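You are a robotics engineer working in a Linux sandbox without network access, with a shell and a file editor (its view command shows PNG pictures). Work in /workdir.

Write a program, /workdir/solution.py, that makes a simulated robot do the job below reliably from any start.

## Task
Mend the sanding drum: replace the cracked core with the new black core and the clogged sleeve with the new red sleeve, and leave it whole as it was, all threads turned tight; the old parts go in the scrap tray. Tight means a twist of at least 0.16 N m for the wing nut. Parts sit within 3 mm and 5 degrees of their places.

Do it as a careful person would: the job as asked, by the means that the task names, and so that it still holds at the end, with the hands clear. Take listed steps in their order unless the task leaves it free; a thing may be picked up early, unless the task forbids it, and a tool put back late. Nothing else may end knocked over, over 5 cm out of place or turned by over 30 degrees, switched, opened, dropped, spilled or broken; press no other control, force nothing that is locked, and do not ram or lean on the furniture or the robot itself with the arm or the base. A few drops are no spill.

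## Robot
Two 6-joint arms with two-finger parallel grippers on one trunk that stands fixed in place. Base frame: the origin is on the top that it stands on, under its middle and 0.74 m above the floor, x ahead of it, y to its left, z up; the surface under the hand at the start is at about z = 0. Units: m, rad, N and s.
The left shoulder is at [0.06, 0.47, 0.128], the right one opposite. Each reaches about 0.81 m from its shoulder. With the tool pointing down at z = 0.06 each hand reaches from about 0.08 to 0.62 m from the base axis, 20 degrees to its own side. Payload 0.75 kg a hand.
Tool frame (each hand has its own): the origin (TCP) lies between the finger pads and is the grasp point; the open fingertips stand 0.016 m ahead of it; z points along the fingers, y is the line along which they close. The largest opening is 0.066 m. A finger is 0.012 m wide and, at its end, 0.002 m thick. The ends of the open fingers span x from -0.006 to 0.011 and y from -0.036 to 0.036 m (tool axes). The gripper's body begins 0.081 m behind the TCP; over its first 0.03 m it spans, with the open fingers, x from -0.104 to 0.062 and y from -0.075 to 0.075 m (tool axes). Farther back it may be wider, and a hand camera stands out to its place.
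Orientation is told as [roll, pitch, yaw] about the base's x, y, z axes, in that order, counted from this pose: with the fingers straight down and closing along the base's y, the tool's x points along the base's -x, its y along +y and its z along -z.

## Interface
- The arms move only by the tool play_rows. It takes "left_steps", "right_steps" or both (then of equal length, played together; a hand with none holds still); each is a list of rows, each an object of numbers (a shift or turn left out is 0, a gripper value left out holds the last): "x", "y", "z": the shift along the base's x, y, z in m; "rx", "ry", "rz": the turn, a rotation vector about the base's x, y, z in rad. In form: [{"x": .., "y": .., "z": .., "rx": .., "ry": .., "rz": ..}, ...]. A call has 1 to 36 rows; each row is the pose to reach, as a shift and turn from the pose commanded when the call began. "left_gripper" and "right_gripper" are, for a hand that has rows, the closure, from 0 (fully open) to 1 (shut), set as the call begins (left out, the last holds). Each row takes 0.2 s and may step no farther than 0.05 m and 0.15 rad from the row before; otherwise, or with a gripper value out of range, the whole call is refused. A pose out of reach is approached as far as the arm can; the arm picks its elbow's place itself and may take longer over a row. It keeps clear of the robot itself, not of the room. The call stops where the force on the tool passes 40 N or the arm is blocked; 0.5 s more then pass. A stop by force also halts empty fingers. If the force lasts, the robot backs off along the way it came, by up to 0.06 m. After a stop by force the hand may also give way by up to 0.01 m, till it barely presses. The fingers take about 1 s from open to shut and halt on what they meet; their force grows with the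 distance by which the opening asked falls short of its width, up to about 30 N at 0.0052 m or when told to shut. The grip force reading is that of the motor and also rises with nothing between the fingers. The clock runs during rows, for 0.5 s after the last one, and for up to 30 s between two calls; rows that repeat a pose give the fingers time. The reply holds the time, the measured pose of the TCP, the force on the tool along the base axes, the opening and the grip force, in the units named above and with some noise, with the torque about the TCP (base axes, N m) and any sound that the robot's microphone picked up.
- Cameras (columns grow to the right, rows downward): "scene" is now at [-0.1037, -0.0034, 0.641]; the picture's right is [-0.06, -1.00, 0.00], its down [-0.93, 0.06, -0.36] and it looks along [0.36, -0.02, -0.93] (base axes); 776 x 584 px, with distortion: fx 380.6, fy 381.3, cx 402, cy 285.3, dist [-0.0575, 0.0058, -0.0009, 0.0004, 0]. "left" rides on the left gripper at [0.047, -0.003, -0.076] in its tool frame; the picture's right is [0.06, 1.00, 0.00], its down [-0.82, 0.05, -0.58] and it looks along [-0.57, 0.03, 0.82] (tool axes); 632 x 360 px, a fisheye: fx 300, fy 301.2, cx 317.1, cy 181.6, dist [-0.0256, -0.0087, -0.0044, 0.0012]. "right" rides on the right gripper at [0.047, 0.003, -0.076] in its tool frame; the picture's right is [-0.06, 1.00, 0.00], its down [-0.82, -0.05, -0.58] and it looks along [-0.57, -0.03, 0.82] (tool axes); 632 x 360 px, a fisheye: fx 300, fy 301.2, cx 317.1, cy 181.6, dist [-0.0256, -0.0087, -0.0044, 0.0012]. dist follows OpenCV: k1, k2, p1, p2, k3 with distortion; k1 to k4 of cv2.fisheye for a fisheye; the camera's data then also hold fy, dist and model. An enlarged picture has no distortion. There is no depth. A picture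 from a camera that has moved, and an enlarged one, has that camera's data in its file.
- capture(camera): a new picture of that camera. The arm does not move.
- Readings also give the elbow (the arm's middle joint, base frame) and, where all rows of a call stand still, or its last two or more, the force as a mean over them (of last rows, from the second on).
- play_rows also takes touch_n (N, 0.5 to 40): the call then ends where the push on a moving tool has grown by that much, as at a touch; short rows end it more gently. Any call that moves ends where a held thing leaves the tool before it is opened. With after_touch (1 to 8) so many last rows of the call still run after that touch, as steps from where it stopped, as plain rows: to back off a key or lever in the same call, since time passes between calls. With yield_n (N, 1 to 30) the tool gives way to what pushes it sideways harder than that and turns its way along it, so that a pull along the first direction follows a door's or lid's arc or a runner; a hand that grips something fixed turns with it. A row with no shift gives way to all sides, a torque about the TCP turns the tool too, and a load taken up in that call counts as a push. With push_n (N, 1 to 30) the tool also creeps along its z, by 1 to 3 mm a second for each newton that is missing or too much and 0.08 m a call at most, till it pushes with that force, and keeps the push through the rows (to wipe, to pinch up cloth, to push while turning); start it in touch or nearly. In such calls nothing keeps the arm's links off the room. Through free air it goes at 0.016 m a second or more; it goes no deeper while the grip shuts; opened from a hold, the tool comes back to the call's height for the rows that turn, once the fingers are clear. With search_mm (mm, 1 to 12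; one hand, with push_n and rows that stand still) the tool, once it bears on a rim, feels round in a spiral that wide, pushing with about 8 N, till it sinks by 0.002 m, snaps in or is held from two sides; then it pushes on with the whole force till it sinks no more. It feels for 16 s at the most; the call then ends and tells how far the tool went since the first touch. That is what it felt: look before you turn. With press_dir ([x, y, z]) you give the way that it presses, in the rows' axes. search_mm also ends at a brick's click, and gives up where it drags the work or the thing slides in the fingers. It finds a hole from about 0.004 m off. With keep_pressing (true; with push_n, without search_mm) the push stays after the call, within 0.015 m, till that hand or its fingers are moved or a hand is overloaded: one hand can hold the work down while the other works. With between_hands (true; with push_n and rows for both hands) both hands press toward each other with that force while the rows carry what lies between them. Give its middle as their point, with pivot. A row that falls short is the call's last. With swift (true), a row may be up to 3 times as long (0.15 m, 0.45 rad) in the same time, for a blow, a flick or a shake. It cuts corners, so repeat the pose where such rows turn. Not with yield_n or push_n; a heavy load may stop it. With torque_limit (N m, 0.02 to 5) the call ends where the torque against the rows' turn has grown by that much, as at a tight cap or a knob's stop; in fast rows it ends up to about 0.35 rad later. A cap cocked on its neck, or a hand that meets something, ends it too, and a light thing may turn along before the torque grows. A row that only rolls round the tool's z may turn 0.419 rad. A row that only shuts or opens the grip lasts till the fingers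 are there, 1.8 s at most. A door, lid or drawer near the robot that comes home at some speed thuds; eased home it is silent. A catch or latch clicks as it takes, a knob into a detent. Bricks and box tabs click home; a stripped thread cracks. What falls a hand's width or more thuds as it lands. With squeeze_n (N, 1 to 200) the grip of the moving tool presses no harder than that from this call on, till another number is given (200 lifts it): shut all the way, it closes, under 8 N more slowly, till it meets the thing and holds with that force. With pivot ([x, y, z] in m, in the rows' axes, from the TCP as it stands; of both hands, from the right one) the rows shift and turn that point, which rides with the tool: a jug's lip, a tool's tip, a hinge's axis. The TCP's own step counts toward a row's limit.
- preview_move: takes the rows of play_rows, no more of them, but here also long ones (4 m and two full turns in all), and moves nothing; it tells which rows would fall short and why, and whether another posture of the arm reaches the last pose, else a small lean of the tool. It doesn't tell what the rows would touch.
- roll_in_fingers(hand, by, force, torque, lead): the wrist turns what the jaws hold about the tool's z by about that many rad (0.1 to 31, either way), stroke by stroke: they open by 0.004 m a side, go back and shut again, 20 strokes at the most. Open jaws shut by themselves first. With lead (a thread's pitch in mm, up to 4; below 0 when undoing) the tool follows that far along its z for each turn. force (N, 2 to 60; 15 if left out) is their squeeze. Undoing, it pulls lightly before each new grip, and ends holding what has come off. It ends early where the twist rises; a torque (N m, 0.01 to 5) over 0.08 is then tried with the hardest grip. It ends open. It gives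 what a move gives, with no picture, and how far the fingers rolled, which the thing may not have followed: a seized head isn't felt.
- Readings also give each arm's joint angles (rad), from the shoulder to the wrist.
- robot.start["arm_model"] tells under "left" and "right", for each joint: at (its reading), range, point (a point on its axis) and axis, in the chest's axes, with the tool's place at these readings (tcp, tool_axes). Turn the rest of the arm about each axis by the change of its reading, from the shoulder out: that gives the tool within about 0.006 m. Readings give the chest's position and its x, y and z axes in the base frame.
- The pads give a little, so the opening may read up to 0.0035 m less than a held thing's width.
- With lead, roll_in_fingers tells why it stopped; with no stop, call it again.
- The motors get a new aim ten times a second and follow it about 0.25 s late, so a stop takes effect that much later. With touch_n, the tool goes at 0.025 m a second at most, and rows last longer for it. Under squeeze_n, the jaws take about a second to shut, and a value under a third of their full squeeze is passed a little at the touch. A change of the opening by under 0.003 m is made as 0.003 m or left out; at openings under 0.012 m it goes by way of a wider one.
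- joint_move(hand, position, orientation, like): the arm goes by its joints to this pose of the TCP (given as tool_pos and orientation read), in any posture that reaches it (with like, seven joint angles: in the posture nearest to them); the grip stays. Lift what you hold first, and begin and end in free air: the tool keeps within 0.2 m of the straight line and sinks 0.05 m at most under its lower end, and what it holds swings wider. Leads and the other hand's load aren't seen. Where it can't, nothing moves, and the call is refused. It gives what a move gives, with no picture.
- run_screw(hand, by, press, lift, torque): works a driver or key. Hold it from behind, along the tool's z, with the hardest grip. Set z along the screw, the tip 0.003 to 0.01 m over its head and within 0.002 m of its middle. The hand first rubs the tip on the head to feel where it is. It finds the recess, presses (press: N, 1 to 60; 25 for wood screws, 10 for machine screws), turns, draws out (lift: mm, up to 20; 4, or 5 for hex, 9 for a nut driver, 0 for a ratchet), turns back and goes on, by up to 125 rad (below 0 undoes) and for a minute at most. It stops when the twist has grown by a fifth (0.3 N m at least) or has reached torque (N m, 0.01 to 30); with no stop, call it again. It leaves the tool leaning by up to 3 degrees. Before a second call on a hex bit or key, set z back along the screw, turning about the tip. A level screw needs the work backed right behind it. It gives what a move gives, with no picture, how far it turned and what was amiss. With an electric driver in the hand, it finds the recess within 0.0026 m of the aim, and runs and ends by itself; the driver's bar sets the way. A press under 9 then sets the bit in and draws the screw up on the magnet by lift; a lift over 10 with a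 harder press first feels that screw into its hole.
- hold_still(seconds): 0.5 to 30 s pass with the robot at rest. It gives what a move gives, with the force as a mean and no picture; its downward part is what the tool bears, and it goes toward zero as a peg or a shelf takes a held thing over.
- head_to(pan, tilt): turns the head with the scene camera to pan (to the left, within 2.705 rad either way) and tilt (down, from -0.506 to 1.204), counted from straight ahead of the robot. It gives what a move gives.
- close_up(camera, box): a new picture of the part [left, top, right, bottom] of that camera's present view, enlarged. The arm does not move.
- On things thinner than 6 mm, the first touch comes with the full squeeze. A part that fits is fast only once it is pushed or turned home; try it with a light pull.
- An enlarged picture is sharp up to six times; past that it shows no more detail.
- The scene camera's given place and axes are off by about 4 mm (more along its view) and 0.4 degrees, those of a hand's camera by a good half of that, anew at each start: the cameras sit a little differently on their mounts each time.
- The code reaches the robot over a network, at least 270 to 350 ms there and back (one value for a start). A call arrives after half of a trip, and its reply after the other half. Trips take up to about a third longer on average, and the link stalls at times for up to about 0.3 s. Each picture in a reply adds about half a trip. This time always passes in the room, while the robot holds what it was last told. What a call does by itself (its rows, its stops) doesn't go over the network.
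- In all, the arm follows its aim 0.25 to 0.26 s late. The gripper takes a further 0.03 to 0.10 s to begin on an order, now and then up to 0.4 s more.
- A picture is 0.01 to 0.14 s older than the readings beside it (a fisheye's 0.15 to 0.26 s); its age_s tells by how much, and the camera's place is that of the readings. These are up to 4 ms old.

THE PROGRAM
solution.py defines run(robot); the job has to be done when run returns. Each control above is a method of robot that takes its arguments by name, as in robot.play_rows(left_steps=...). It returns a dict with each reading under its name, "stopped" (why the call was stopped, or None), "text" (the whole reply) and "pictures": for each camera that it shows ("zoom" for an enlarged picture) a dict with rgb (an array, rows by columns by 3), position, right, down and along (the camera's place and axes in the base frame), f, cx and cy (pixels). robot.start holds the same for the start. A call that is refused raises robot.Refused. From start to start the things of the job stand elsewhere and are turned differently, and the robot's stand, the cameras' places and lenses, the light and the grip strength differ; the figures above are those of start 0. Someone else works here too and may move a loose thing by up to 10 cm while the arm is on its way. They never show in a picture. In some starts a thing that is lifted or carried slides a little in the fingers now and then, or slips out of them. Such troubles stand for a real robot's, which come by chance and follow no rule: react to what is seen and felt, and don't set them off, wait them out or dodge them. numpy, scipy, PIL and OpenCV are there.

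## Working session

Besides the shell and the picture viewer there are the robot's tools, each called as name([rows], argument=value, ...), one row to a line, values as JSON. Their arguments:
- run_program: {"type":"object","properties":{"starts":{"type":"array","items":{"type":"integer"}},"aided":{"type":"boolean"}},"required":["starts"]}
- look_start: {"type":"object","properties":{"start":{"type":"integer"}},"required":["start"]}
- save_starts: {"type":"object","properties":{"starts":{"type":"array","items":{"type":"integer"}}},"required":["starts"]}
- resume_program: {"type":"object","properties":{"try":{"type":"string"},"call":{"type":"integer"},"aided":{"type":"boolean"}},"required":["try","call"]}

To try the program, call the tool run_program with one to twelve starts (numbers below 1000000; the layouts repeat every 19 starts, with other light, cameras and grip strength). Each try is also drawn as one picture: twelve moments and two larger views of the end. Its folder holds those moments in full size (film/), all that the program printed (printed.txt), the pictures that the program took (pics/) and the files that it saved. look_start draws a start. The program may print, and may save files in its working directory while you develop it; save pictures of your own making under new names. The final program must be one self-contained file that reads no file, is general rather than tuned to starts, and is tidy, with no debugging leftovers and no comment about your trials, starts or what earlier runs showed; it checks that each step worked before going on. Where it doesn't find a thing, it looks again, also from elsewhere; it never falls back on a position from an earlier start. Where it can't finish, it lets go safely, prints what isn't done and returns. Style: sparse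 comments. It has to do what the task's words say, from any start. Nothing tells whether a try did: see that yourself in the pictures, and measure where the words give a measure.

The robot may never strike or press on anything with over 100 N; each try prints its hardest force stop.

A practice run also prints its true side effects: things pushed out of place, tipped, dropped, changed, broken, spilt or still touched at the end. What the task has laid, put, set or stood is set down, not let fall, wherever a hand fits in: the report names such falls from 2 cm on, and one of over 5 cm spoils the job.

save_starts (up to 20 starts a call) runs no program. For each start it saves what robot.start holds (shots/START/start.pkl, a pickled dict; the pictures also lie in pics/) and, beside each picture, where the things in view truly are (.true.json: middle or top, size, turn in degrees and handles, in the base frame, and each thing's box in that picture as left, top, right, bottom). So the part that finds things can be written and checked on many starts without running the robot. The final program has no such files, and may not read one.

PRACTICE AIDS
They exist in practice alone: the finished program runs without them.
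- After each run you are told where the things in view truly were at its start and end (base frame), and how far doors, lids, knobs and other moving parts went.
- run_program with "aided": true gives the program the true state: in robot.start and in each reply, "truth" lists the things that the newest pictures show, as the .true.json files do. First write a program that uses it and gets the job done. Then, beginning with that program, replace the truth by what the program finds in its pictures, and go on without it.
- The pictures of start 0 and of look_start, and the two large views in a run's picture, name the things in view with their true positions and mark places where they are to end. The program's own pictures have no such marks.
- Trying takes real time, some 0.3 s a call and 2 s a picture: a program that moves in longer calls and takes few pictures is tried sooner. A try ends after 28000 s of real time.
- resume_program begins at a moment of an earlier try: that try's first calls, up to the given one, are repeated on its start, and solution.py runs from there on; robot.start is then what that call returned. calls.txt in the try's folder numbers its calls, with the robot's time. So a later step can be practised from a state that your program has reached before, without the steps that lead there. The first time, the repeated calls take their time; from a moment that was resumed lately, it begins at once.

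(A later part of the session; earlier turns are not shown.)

View /tmp/m0.png

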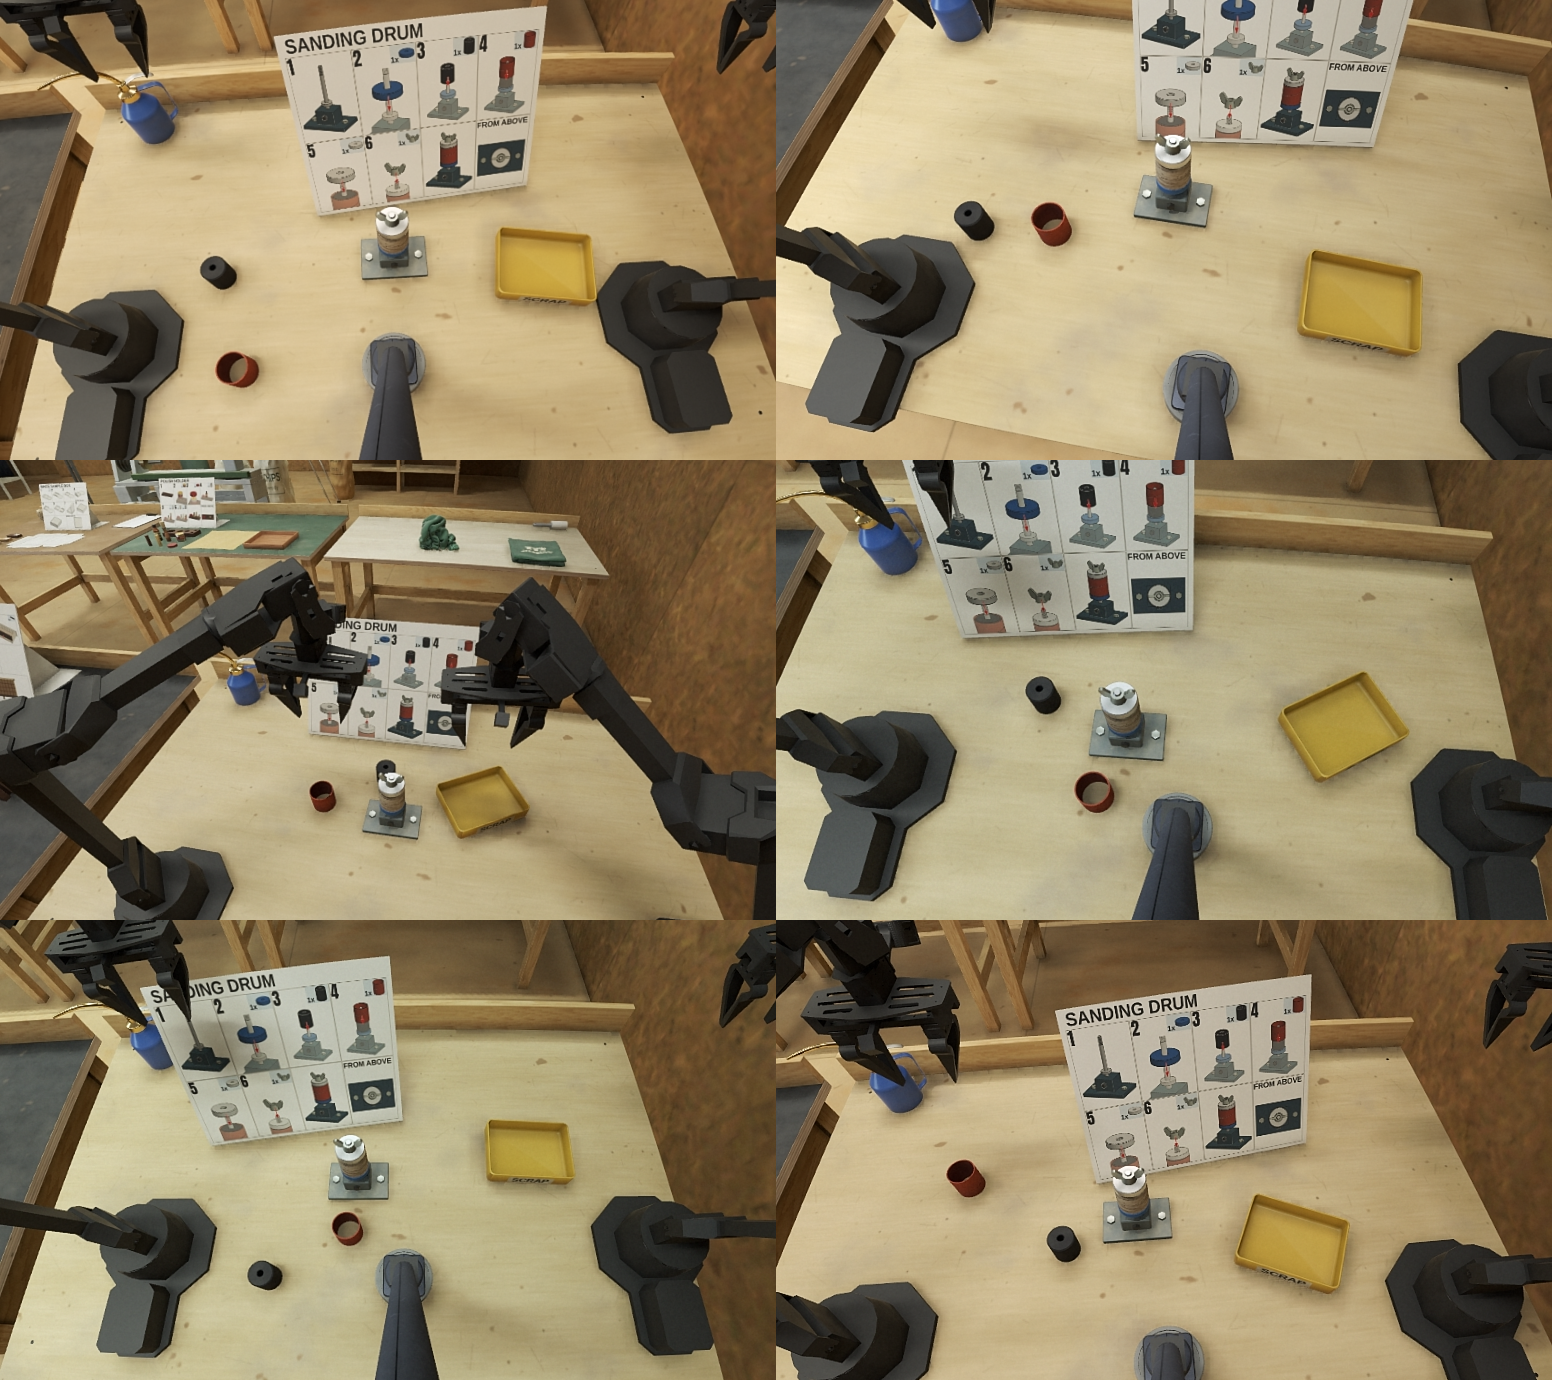

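View /tmp/m1.png

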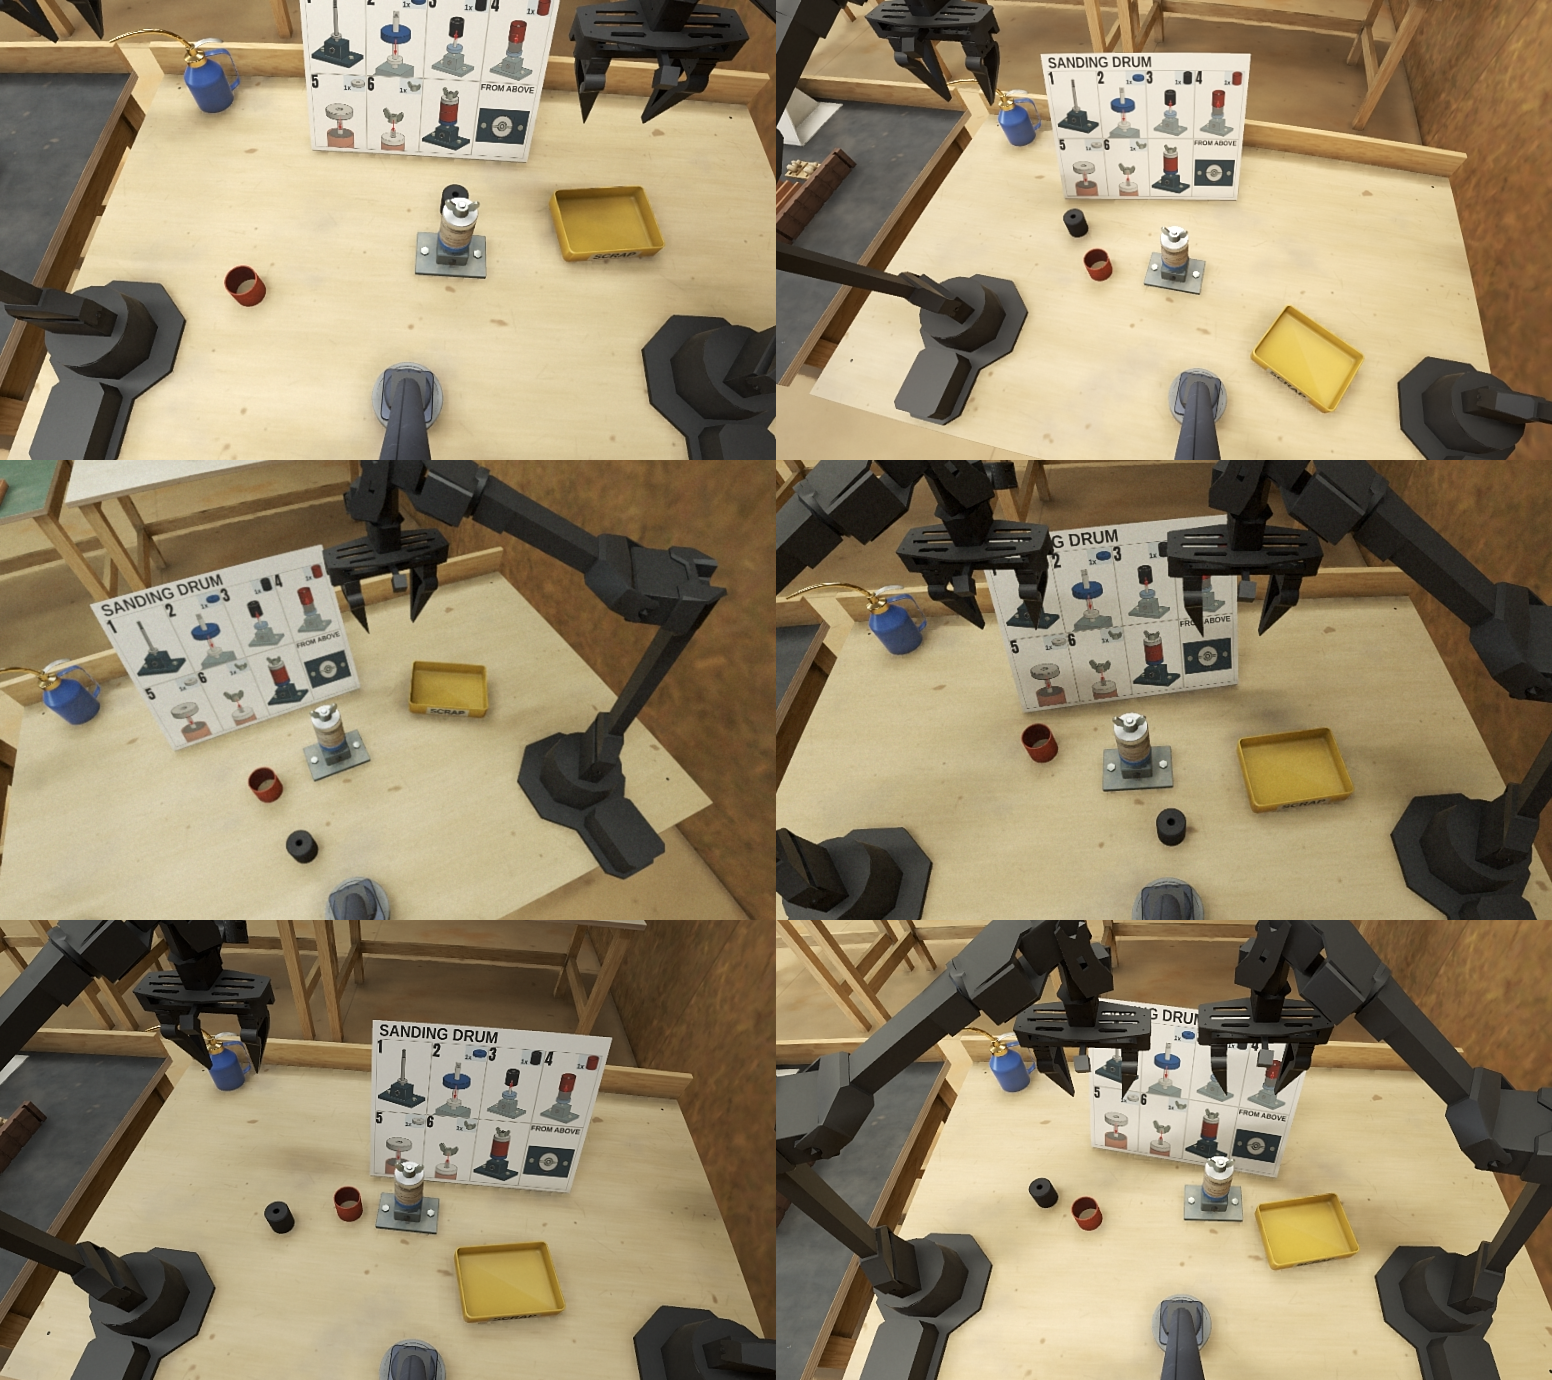

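View /tmp/m2.png

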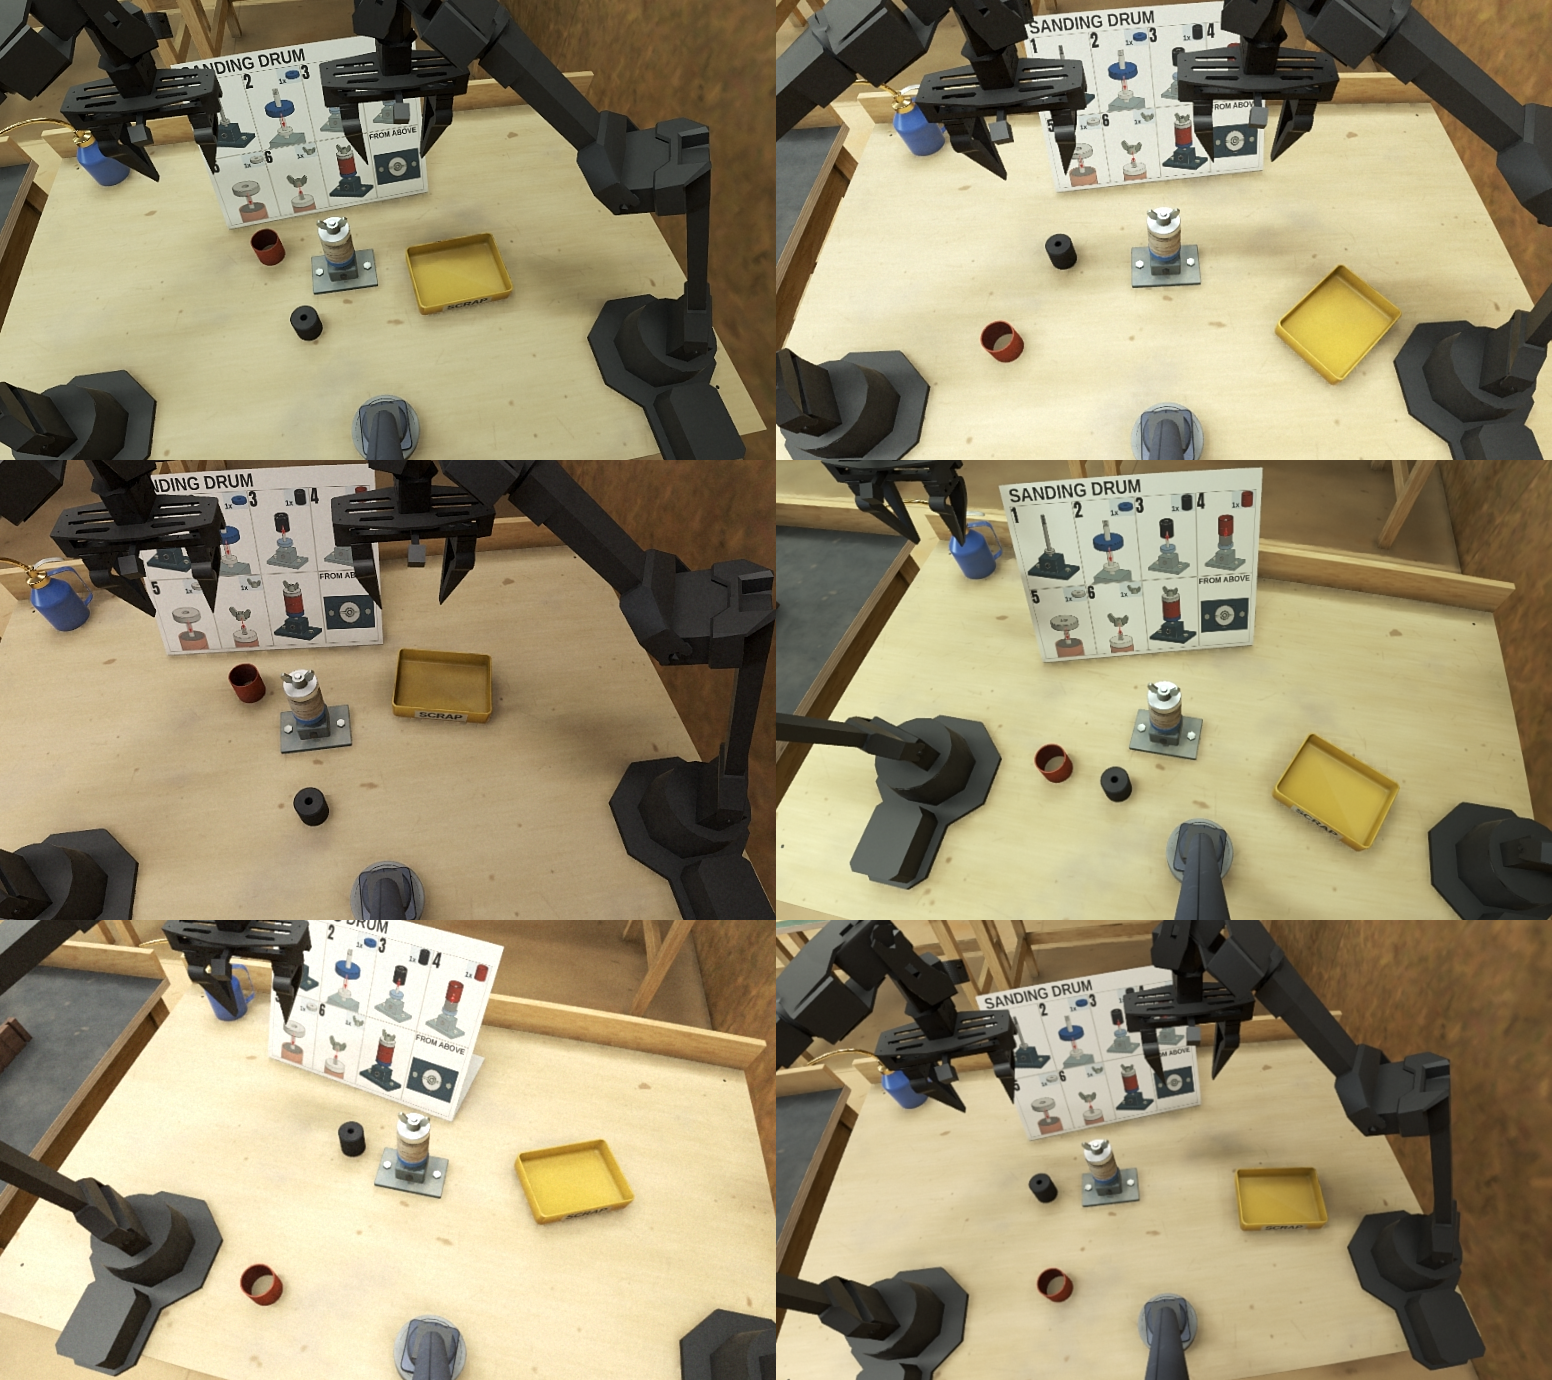

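```bash
cd /workdir; cat > solution.py <<'EOF'
import numpy as np
def run(robot):
    for box in ([270,0,550,215],[285,40,415,137],[410,25,540,125],[295,120,425,217],[410,110,540,207],[340,195,450,285],[370,200,420,262],[185,245,255,298],[203,344,273,397]):
        r = robot.close_up(camera="scene", box=box)
        p = r["pictures"]["zoom"]
        print(box, {k:(v if k!='rgb' else v.shape) for k,v in p.items()}, r["time"] if "time" in r else None)
    print(r["text"])
    print(r.keys())
    print([m for m in dir(robot) if not m.startswith('_')])
EOF
```

```text
(no output)
```

run_program(starts=[0], aided=true)

```text
start 0: the program ran to its end; ended at 5 s after 9 calls; force stops 0; side effects: none; picture: runs/002_start0/film.png
truly, at the start (base frame, m): guide wheel middle [0.2, -0.01, 0.068], turned -90.0 degrees; black core middle [0.18, 0.303, 0.025], turned 166.0 degrees; red sleeve middle [0.007, 0.253, 0.025], turned -158.0 degrees; clamp washer middle [0.2, -0.01, 0.13], turned -90.0 degrees; wing nut middle [0.2, -0.01, 0.149], turned -90.0 degrees; cracked core middle [0.2, -0.01, 0.099], turned -90.0 degrees; clogged sleeve middle [0.2, -0.01, 0.099], turned -90.0 degrees; scrap tray top [0.161, -0.278, 0.004], turned -99.0 degrees; oil can middle [0.53, 0.52, 0.093], turned -60.0 degrees; scrap tray middle [0.161, -0.278, 0.018], turned -99.0 degrees
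truly, at the end (base frame, m): guide wheel middle [0.2, -0.01, 0.068], turned -90.0 degrees; black core middle [0.18, 0.303, 0.025], turned 166.0 degrees; red sleeve middle [0.007, 0.253, 0.025], turned -158.0 degrees; clamp washer middle [0.2, -0.01, 0.13], turned -90.0 degrees; wing nut middle [0.2, -0.01, 0.149], turned -90.0 degrees; cracked core middle [0.2, -0.01, 0.099], turned -90.0 degrees; clogged sleeve middle [0.2, -0.01, 0.099], turned -90.0 degrees; scrap tray top [0.161, -0.278, 0.004], turned -99.0 degrees; oil can middle [0.53, 0.52, 0.093], turned -60.0 degrees; scrap tray middle [0.161, -0.278, 0.018], turned -99.0 degrees
_s': 0.04, 'rgb': (584, 776, 3)} None
[285, 40, 415, 137] {'position': array([-0.1037, -0.0034,  0.641 ]), 'right': array([-0.0603, -0.9982,  0.    ]), 'down': array([-0.9303,  0.0562, -0.3624]), 'along': array([ 0.3617, -0.0218, -0.932 ]), 'f': 2164.4, 'cx': 692.9, 'cy': 1431.6, 'age_s': 0.018, 'rgb': (584, 776, 3)} None
[410, 25, 540, 125] {'position': array([-0.1037, -0.0034,  0.641 ]), 'right': array([-0.0603, -0.9982,  0.    ]), 'down': array([-0.9303,  0.0562, -0.3624]), 'along': array([ 0.3617, -0.0218, -0.932 ]), 'f': 2077.6, 'cx': -22.9, 'cy': 1464.8, 'age_s': 0.033, 'rgb': (584, 776, 3)} None
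[295, 120, 425, 217] {'position': array([-0.1037, -0.0034,  0.641 ]), 'right': array([-0.0603, -0.9982,  0.    ]), 'down': array([-0.9303,  0.0562, -0.3624]), 'along': array([ 0.3617, -0.0218, -0.932 ]), 'f': 2239.3, 'cx': 639.4, 'cy': 984.9, 'age_s': 0.035, 'rgb': (584, 776, 3)} None
[410, 110, 540, 207] {'position': array([-0.1037, -0.0034,  0.641 ]), 'right': array([-0.0603, -0.9982,  0.    ]), 'down': array([-0.9303,  0.0562, -0.3624]), 'along': array([ 0.3617, -0.0218, -0.932 ]), 'f': 2225.0, 'cx': -46.4, 'cy': 1041.2, 'age_s': 0.026, 'rgb': (584, 776, 3)} None
[340, 195, 450, 285] {'position': array([-0.1037, -0.0034,  0.641 ]), 'right': array([-0.0603, -0.9982,  0.    ]), 'down': array([-0.9303,  0.0562, -0.3624]), 'along': array([ 0.3617, -0.0218, -0.932 ]), 'f': 2461.8, 'cx': 433.4, 'cy': 585.3, 'age_s': 0.038, 'rgb': (584, 776, 3)} None
[370, 200, 420, 262] {'position': array([-0.1037, -0.0034,  0.641 ]), 'right': array([-0.0603, -0.9982,  0.    ]), 'down': array([-0.9303,  0.0562, -0.3624]), 'along': array([ 0.3617, -0.0218, -0.932 ]), 'f': 3578.0, 'cx': 453.6, 'cy': 802.6, 'age_s': 0.039, 'rgb': (584, 776, 3)} None
[185, 245, 255, 298] {'position': array([-0.1037, -0.0034,  0.641 ]), 'right': array([-0.0603, -0.9982,  0.    ]), 'down': array([-0.9303,  0.0562, -0.3624]), 'along': array([ 0.3617, -0.0218, -0.932 ]), 'f': 4041.5, 'cx': 2350.7, 'cy': 439.7, 'age_s': 0.041, 'rgb': (584, 776, 3)} None
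[203, 344, 273, 397] {'position': array([-0.1037, -0.0034,  0.641 ]), 'right': array([-0.0603, -0.9982,  0.    ]), 'down': array([-0.9303,  0.0562, -0.3624]), 'along': array([ 0.3617, -0.0218, -0.932 ]), 'f': 4026.1, 'cx': 2152.4, 'cy': -624.8, 'age_s': 0.039, 'rgb': (584, 776, 3)} None
10.58 times; it has an f, cx and cy of its own
dict_keys(['stopped', 'text', '10.58 times; it has an f, cx and cy of its own', 'truth', 'pictures'])
['Refused', 'start']
```

```bash
cd /workdir; ls -R runs/002_start0 | head -60; cat runs/002_start0/calls.txt; cat runs/002_start0/printed.txt | tail -5; python3 -c "
import cv2, numpy as np, glob
f=sorted(glob.glob('runs/002_start0/pics/*zoom*.png'))
g=[cv2.imread(x) for x in f]
cv2.imwrite('/tmp/a.png',np.vstack([np.hstack(g[1:3]),np.hstack(g[3:5])]))
cv2.imwrite('/tmp/b.png',np.vstack([np.hstack(g[5:7]),np.hstack(g[7:9])]))
"
```

```text
runs/002_start0:
calls.txt
film
film.png
pics
printed.txt
solution.py

runs/002_start0/film:
00_0s.png
01_0s.png
02_0s.png
03_0s.png
04_0s.png
05_0s.png
06_5s.png
07_5s.png
08_5s.png
09_5s.png
10_5s.png
11_5s.png

runs/002_start0/pics:
000_left.json
000_left.png
000_right.json
000_right.png
000_scene.json
000_scene.png
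001_zoom.json
001_zoom.png
002_zoom.json
002_zoom.png
003_zoom.json
003_zoom.png
004_zoom.json
004_zoom.png
005_zoom.json
005_zoom.png
006_zoom.json
006_zoom.png
007_zoom.json
007_zoom.png
008_zoom.json
008_zoom.png
009_zoom.json
009_zoom.png
1 0.2 s close_up
2 0.7 s close_up
3 1.2 s close_up
4 1.7 s close_up
5 2.2 s close_up
6 2.7 s close_up
7 3.2 s close_up
8 3.7 s close_up
9 4.2 s close_up
[185, 245, 255, 298] {'position': array([-0.1037, -0.0034,  0.641 ]), 'right': array([-0.0603, -0.9982,  0.    ]), 'down': array([-0.9303,  0.0562, -0.3624]), 'along': array([ 0.3617, -0.0218, -0.932 ]), 'f': 4041.5, 'cx': 2350.7, 'cy': 439.7, 'age_s': 0.041, 'rgb': (584, 776, 3)} None
[203, 344, 273, 397] {'position': array([-0.1037, -0.0034,  0.641 ]), 'right': array([-0.0603, -0.9982,  0.    ]), 'down': array([-0.9303,  0.0562, -0.3624]), 'along': array([ 0.3617, -0.0218, -0.932 ]), 'f': 4026.1, 'cx': 2152.4, 'cy': -624.8, 'age_s': 0.039, 'rgb': (584, 776, 3)} None
10.58 times; it has an f, cx and cy of its own
dict_keys(['stopped', 'text', '10.58 times; it has an f, cx and cy of its own', 'truth', 'pictures'])
['Refused', 'start']
```

View /tmp/a.png

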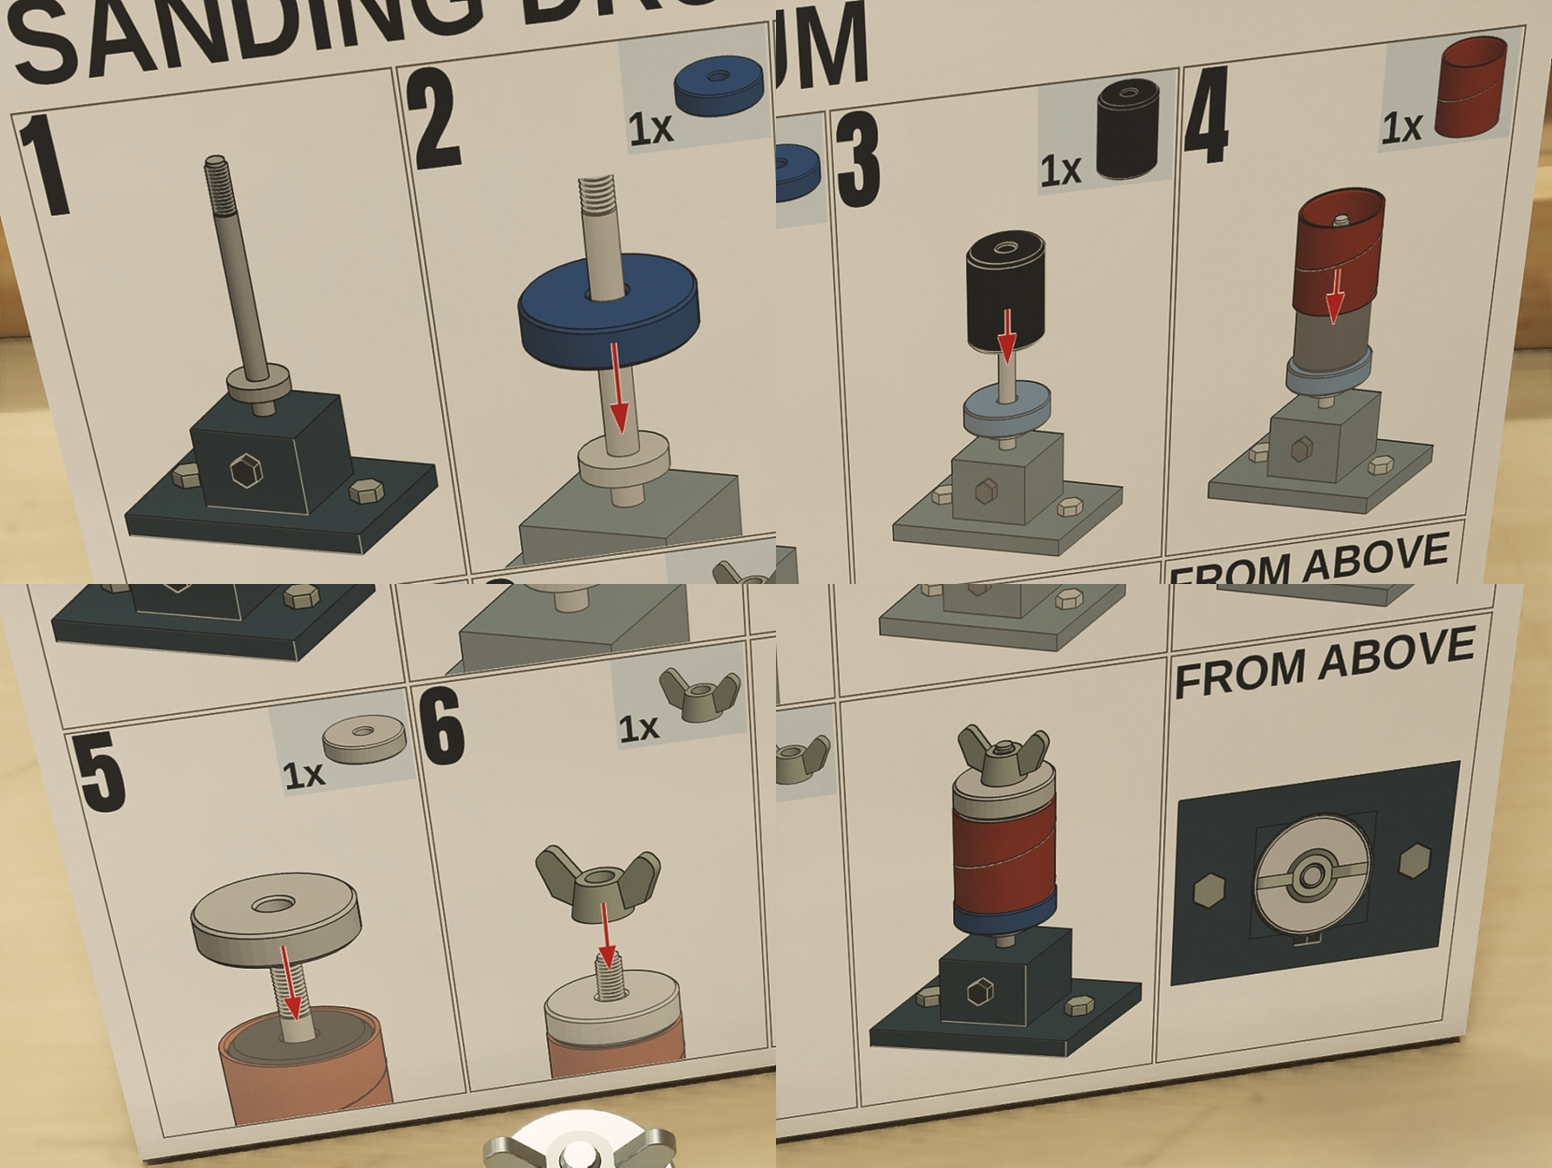

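View /tmp/b.png

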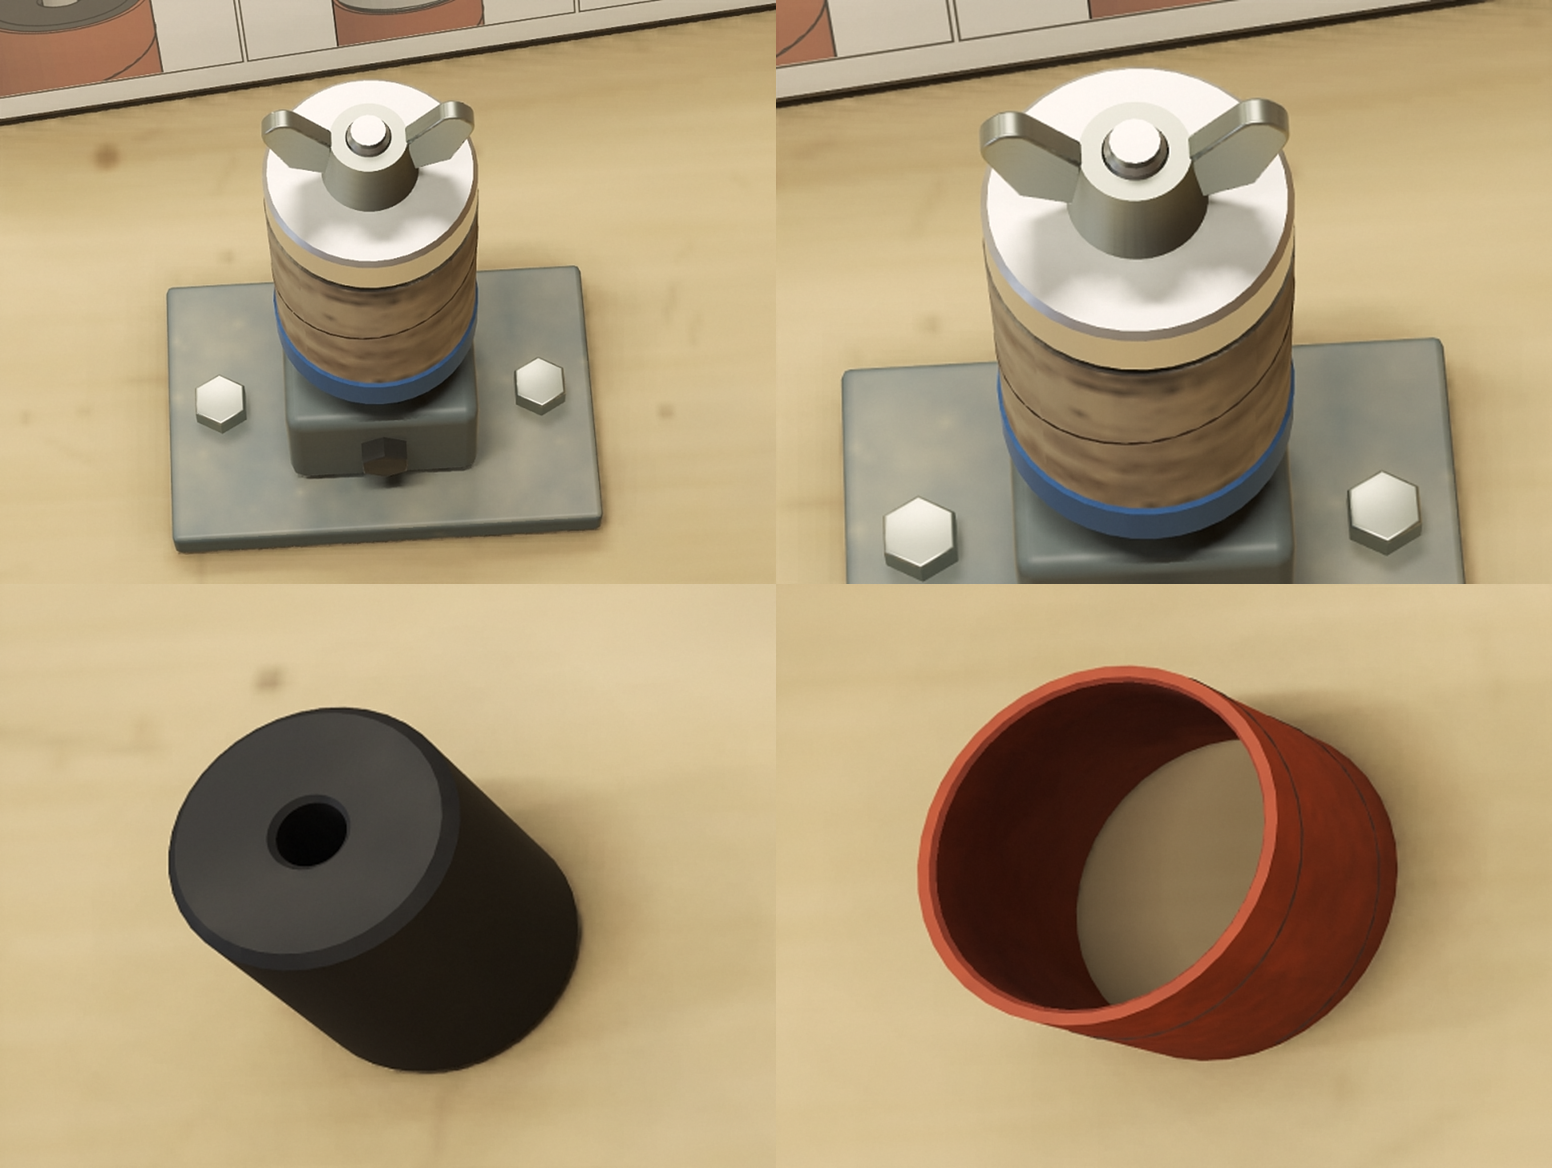

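```bash
mkdir -p /workdir/dev && cd /workdir/dev && cat > lib0.py <<'EOF'
import numpy as np, cv2, pickle, time
from scipy.spatial.transform import Rotation as Rot
np.set_printoptions(precision=4, suppress=True, linewidth=200)
R0 = np.diag([-1., 1., -1.])
def rpy2R(o): return Rot.from_euler('xyz', o).as_matrix() @ R0
def R2rpy(R): return Rot.from_matrix(R @ R0).as_euler('xyz')
def rv(R): return Rot.from_matrix(R).as_rotvec()
def ex(v): return Rot.from_rotvec(v).as_matrix()
def toolR(yaw, tilt=0.): return rpy2R([0, -tilt, yaw])
LOG = []
class Bot:
    def __init__(s, robot):
        s.r = robot; s.last = dict(robot.start); s.truth = robot.start.get('truth'); s.n = 0
    def call(s, name, **kw):
        t = time.time()
        r = getattr(s.r, name)(**kw); s.n += 1
        s.last.update(r)
        if 'truth' in r: s.truth = r['truth']
        LOG.append((s.n, name, kw, {k: v for k, v in r.items() if k != 'pictures'}))
        return r
    def pose(s, h): return np.array(s.last[h + '_tool_pos']), rpy2R(s.last[h + '_orientation'])
    def shift(s, h, d, w=(0, 0, 0), step=0.02, astep=0.1, hold=1, grip=None, **kw):
        d = np.array(d, float); w = np.array(w, float)
        n = max(1, int(np.ceil(max(np.linalg.norm(d) / step, np.linalg.norm(w) / astep))))
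        n = min(n, 36 - hold)
        rows = [dict(zip(('x', 'y', 'z', 'rx', 'ry', 'rz'), map(float, np.r_[d, w] * min(1, (i + 1) / n)))) for i in range(n + hold)]
        kw[h + '_steps'] = rows
        if grip is not None: kw[h + '_gripper'] = grip
        return s.call('play_rows', **kw)
    def goto(s, h, p, R, **kw):
        p0, Rc = s.pose(h)
        return s.shift(h, np.array(p) - p0, rv(R @ Rc.T), **kw)
    def show(s, h, tag=''):
        L = s.last
        print(s.n, tag, 't', L['time'], 'p', L[h + '_tool_pos'], 'o', L[h + '_orientation'], 'F', L[h + '_force'], 'T', L[h + '_torque'], 'w', L[h + '_grip_width'], 'ff', L[h + '_finger_force'], 'stop', L['stopped'])
    def thing(s, name):
        t = s.truth
        t = t['things'] if isinstance(t, dict) else t
        for o in t:
            if o['name'] == name and 'centre' in o: return o
    def zoom(s, cam, box): return s.call('close_up', camera=cam, box=[int(b) for b in box])
    def save(s):
        pickle.dump(LOG, open('log.pkl', 'wb'))
EOF
cat > e1.py <<'EOF'
def run(robot):
    b = Bot(robot); h = 'right'
    print(type(b.truth))
    c = np.array(b.thing('wing nut')['centre'])
    R = toolR(np.radians(0))
    r = b.goto(h, [c[0], c[1], 0.26], R, step=0.04)
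    print(r['text']); print(r.keys(), r['pictures'].keys())
    for i in range(4):
        b.goto(h, [c[0], c[1], 0.26], R); b.show(h, 'corr')
    r = b.call('capture', camera=h); print(r['text'], r.keys())
    for z in (0.22, 0.19):
        for i in range(3):
            b.goto(h, [c[0], c[1], z], R); b.show(h, 'z%.2f' % z)
        b.call('capture', camera=h)
    b.call('capture', camera='scene')
    b.zoom('scene', [330, 130, 460, 270])
    b.zoom(h, [190, 0, 450, 200])
    for ax in range(3):
        for sg in (1, -1):
            for i in range(8):
                d = np.zeros(3); d[ax] = sg * 0.001
                b.shift(h, d); b.show(h, 'ax%d %+d' % (ax, sg))
    r = b.call('hold_still', seconds=1.0); print(r['text'])
    b.save()
EOF
cat lib0.py e1.py > ../solution.py
```

```text
(no output)
```

run_program(starts=[0], aided=true)

```text
start 0: the program ran to its end; ended at 81 s after 66 calls; force stops 0; side effects: none; picture: runs/003_start0/film.png
truly, at the start (base frame, m): guide wheel middle [0.2, -0.01, 0.068], turned -90.0 degrees; black core middle [0.18, 0.303, 0.025], turned 166.0 degrees; red sleeve middle [0.007, 0.253, 0.025], turned -158.0 degrees; clamp washer middle [0.2, -0.01, 0.13], turned -90.0 degrees; wing nut middle [0.2, -0.01, 0.149], turned -90.0 degrees; cracked core middle [0.2, -0.01, 0.099], turned -90.0 degrees; clogged sleeve middle [0.2, -0.01, 0.099], turned -90.0 degrees; scrap tray top [0.161, -0.278, 0.004], turned -99.0 degrees; oil can middle [0.53, 0.52, 0.093], turned -60.0 degrees; scrap tray middle [0.161, -0.278, 0.018], turned -99.0 degrees
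truly, at the end (base frame, m): guide wheel middle [0.2, -0.01, 0.068], turned -90.0 degrees; black core middle [0.18, 0.303, 0.025], turned 166.0 degrees; red sleeve middle [0.007, 0.253, 0.025], turned -158.0 degrees; clamp washer middle [0.2, -0.01, 0.13], turned -90.0 degrees; wing nut middle [0.2, -0.01, 0.149], turned -90.0 degrees; cracked core middle [0.2, -0.01, 0.099], turned -90.0 degrees; clogged sleeve middle [0.2, -0.01, 0.099], turned -90.0 degrees; scrap tray top [0.161, -0.278, 0.004], turned -99.0 degrees; leaflet middle [0.416, -0.065, 0.133], turned -84.0 degrees; scrap tray middle [0.161, -0.278, 0.018], turned -99.0 degrees; oil can middle [0.53, 0.52, 0.093], turned -60.0 degrees
.4, -1.3, -3.6] T [0.17, -0.01, 0.0] w 0.066 ff 0.0 stop None
54 ax2 +1 t 65.2 p [0.198, -0.0118, 0.1941] o [-0.007, -0.003, 0.002] F [-0.4, 0.6, -3.2] T [0.19, -0.05, -0.05] w 0.066 ff 0.1 stop None
55 ax2 +1 t 66.5 p [0.1977, -0.0124, 0.1951] o [-0.009, -0.002, 0.002] F [0.9, -1.2, -3.8] T [0.19, -0.03, -0.02] w 0.066 ff 0.1 stop None
56 ax2 +1 t 67.7 p [0.1977, -0.0124, 0.1955] o [-0.007, -0.003, 0.002] F [0.0, -1.3, -3.3] T [0.16, -0.01, -0.05] w 0.066 ff 0.0 stop None
57 ax2 +1 t 69.0 p [0.198, -0.0122, 0.1988] o [-0.004, -0.003, 0.0] F [-0.7, -3.3, -3.7] T [0.18, -0.01, -0.01] w 0.066 ff 0.0 stop None
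58 ax2 -1 t 70.2 p [0.1981, -0.0121, 0.1992] o [-0.004, -0.003, 0.0] F [-1.0, -2.0, -4.2] T [0.14, -0.08, -0.03] w 0.066 ff 0.0 stop None
59 ax2 -1 t 71.5 p [0.1978, -0.012, 0.1996] o [-0.004, -0.003, 0.0] F [-1.4, -2.9, -3.3] T [0.07, -0.02, 0.02] w 0.066 ff 0.0 stop None
60 ax2 -1 t 72.7 p [0.1983, -0.0114, 0.1999] o [0.002, -0.005, 0.0] F [2.7, 9.9, 4.0] T [-0.16, 0.07, -0.05] w 0.066 ff 0.0 stop None
61 ax2 -1 t 73.9 p [0.1984, -0.0114, 0.1983] o [0.0, -0.005, 0.0] F [2.9, 9.5, 2.4] T [-0.19, 0.07, -0.01] w 0.066 ff 0.0 stop None
62 ax2 -1 t 75.2 p [0.1983, -0.0115, 0.1976] o [0.0, -0.005, 0.0] F [2.7, 9.9, 3.3] T [-0.16, 0.06, -0.01] w 0.066 ff 0.1 stop None
63 ax2 -1 t 76.4 p [0.1988, -0.011, 0.1971] o [0.004, -0.005, 0.0] F [3.1, 9.6, 4.3] T [-0.18, 0.08, -0.03] w 0.066 ff 0.0 stop None
64 ax2 -1 t 77.7 p [0.1988, -0.0111, 0.197] o [0.004, -0.005, 0.0] F [2.1, 7.9, 3.0] T [-0.17, 0.04, -0.02] w 0.066 ff 0.0 stop None
65 ax2 -1 t 78.9 p [0.1986, -0.0112, 0.1943] o [0.002, -0.005, 0.0] F [3.0, 9.7, 4.1] T [-0.16, 0.04, -0.03] w 0.066 ff 0.1 stop None
time: 80.8
left_tool_pos: [0.3499, 0.3315, 0.3108]
left_orientation: [0.004, 0.009, -0.002]
left_force: [-0.8, 0.3, 0.4]
left_mean force: [-0.1, -0.07, 0.09]
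left_torque: [0.01, 0.03, -0.03]
left_grip_width: 0.066
left_finger_force: 0.0
left_joint angles: [0.445, -0.086, 0.0, 1.391, 0.0, 1.847, 0.443]
left_elbow: [0.09, 0.456, 0.4319]
right_tool_pos: [0.1986, -0.0114, 0.1943]
right_orientation: [0.002, -0.005, 0.0]
right_force: [2.1, 8.0, 3.2]
right_mean force: [2.66, 9.09, 3.14]
right_torque: [-0.14, 0.04, -0.01]
right_grip_width: 0.066
right_finger_force: 0.0
right_joint angles: [1.279, 0.429, 0.0, 1.08, -0.003, 1.628, 1.278]
right_elbow: [0.1109, -0.2979, 0.3761]
chest position: [0.0001, -0.0001, 0.1281]
chest axes: [[1.0, 0.0, 0.0], [0.0, 1.0, 0.0], [0.0, 0.0, 1.0]]
head pan, tilt: [-0.061, 1.201]
```

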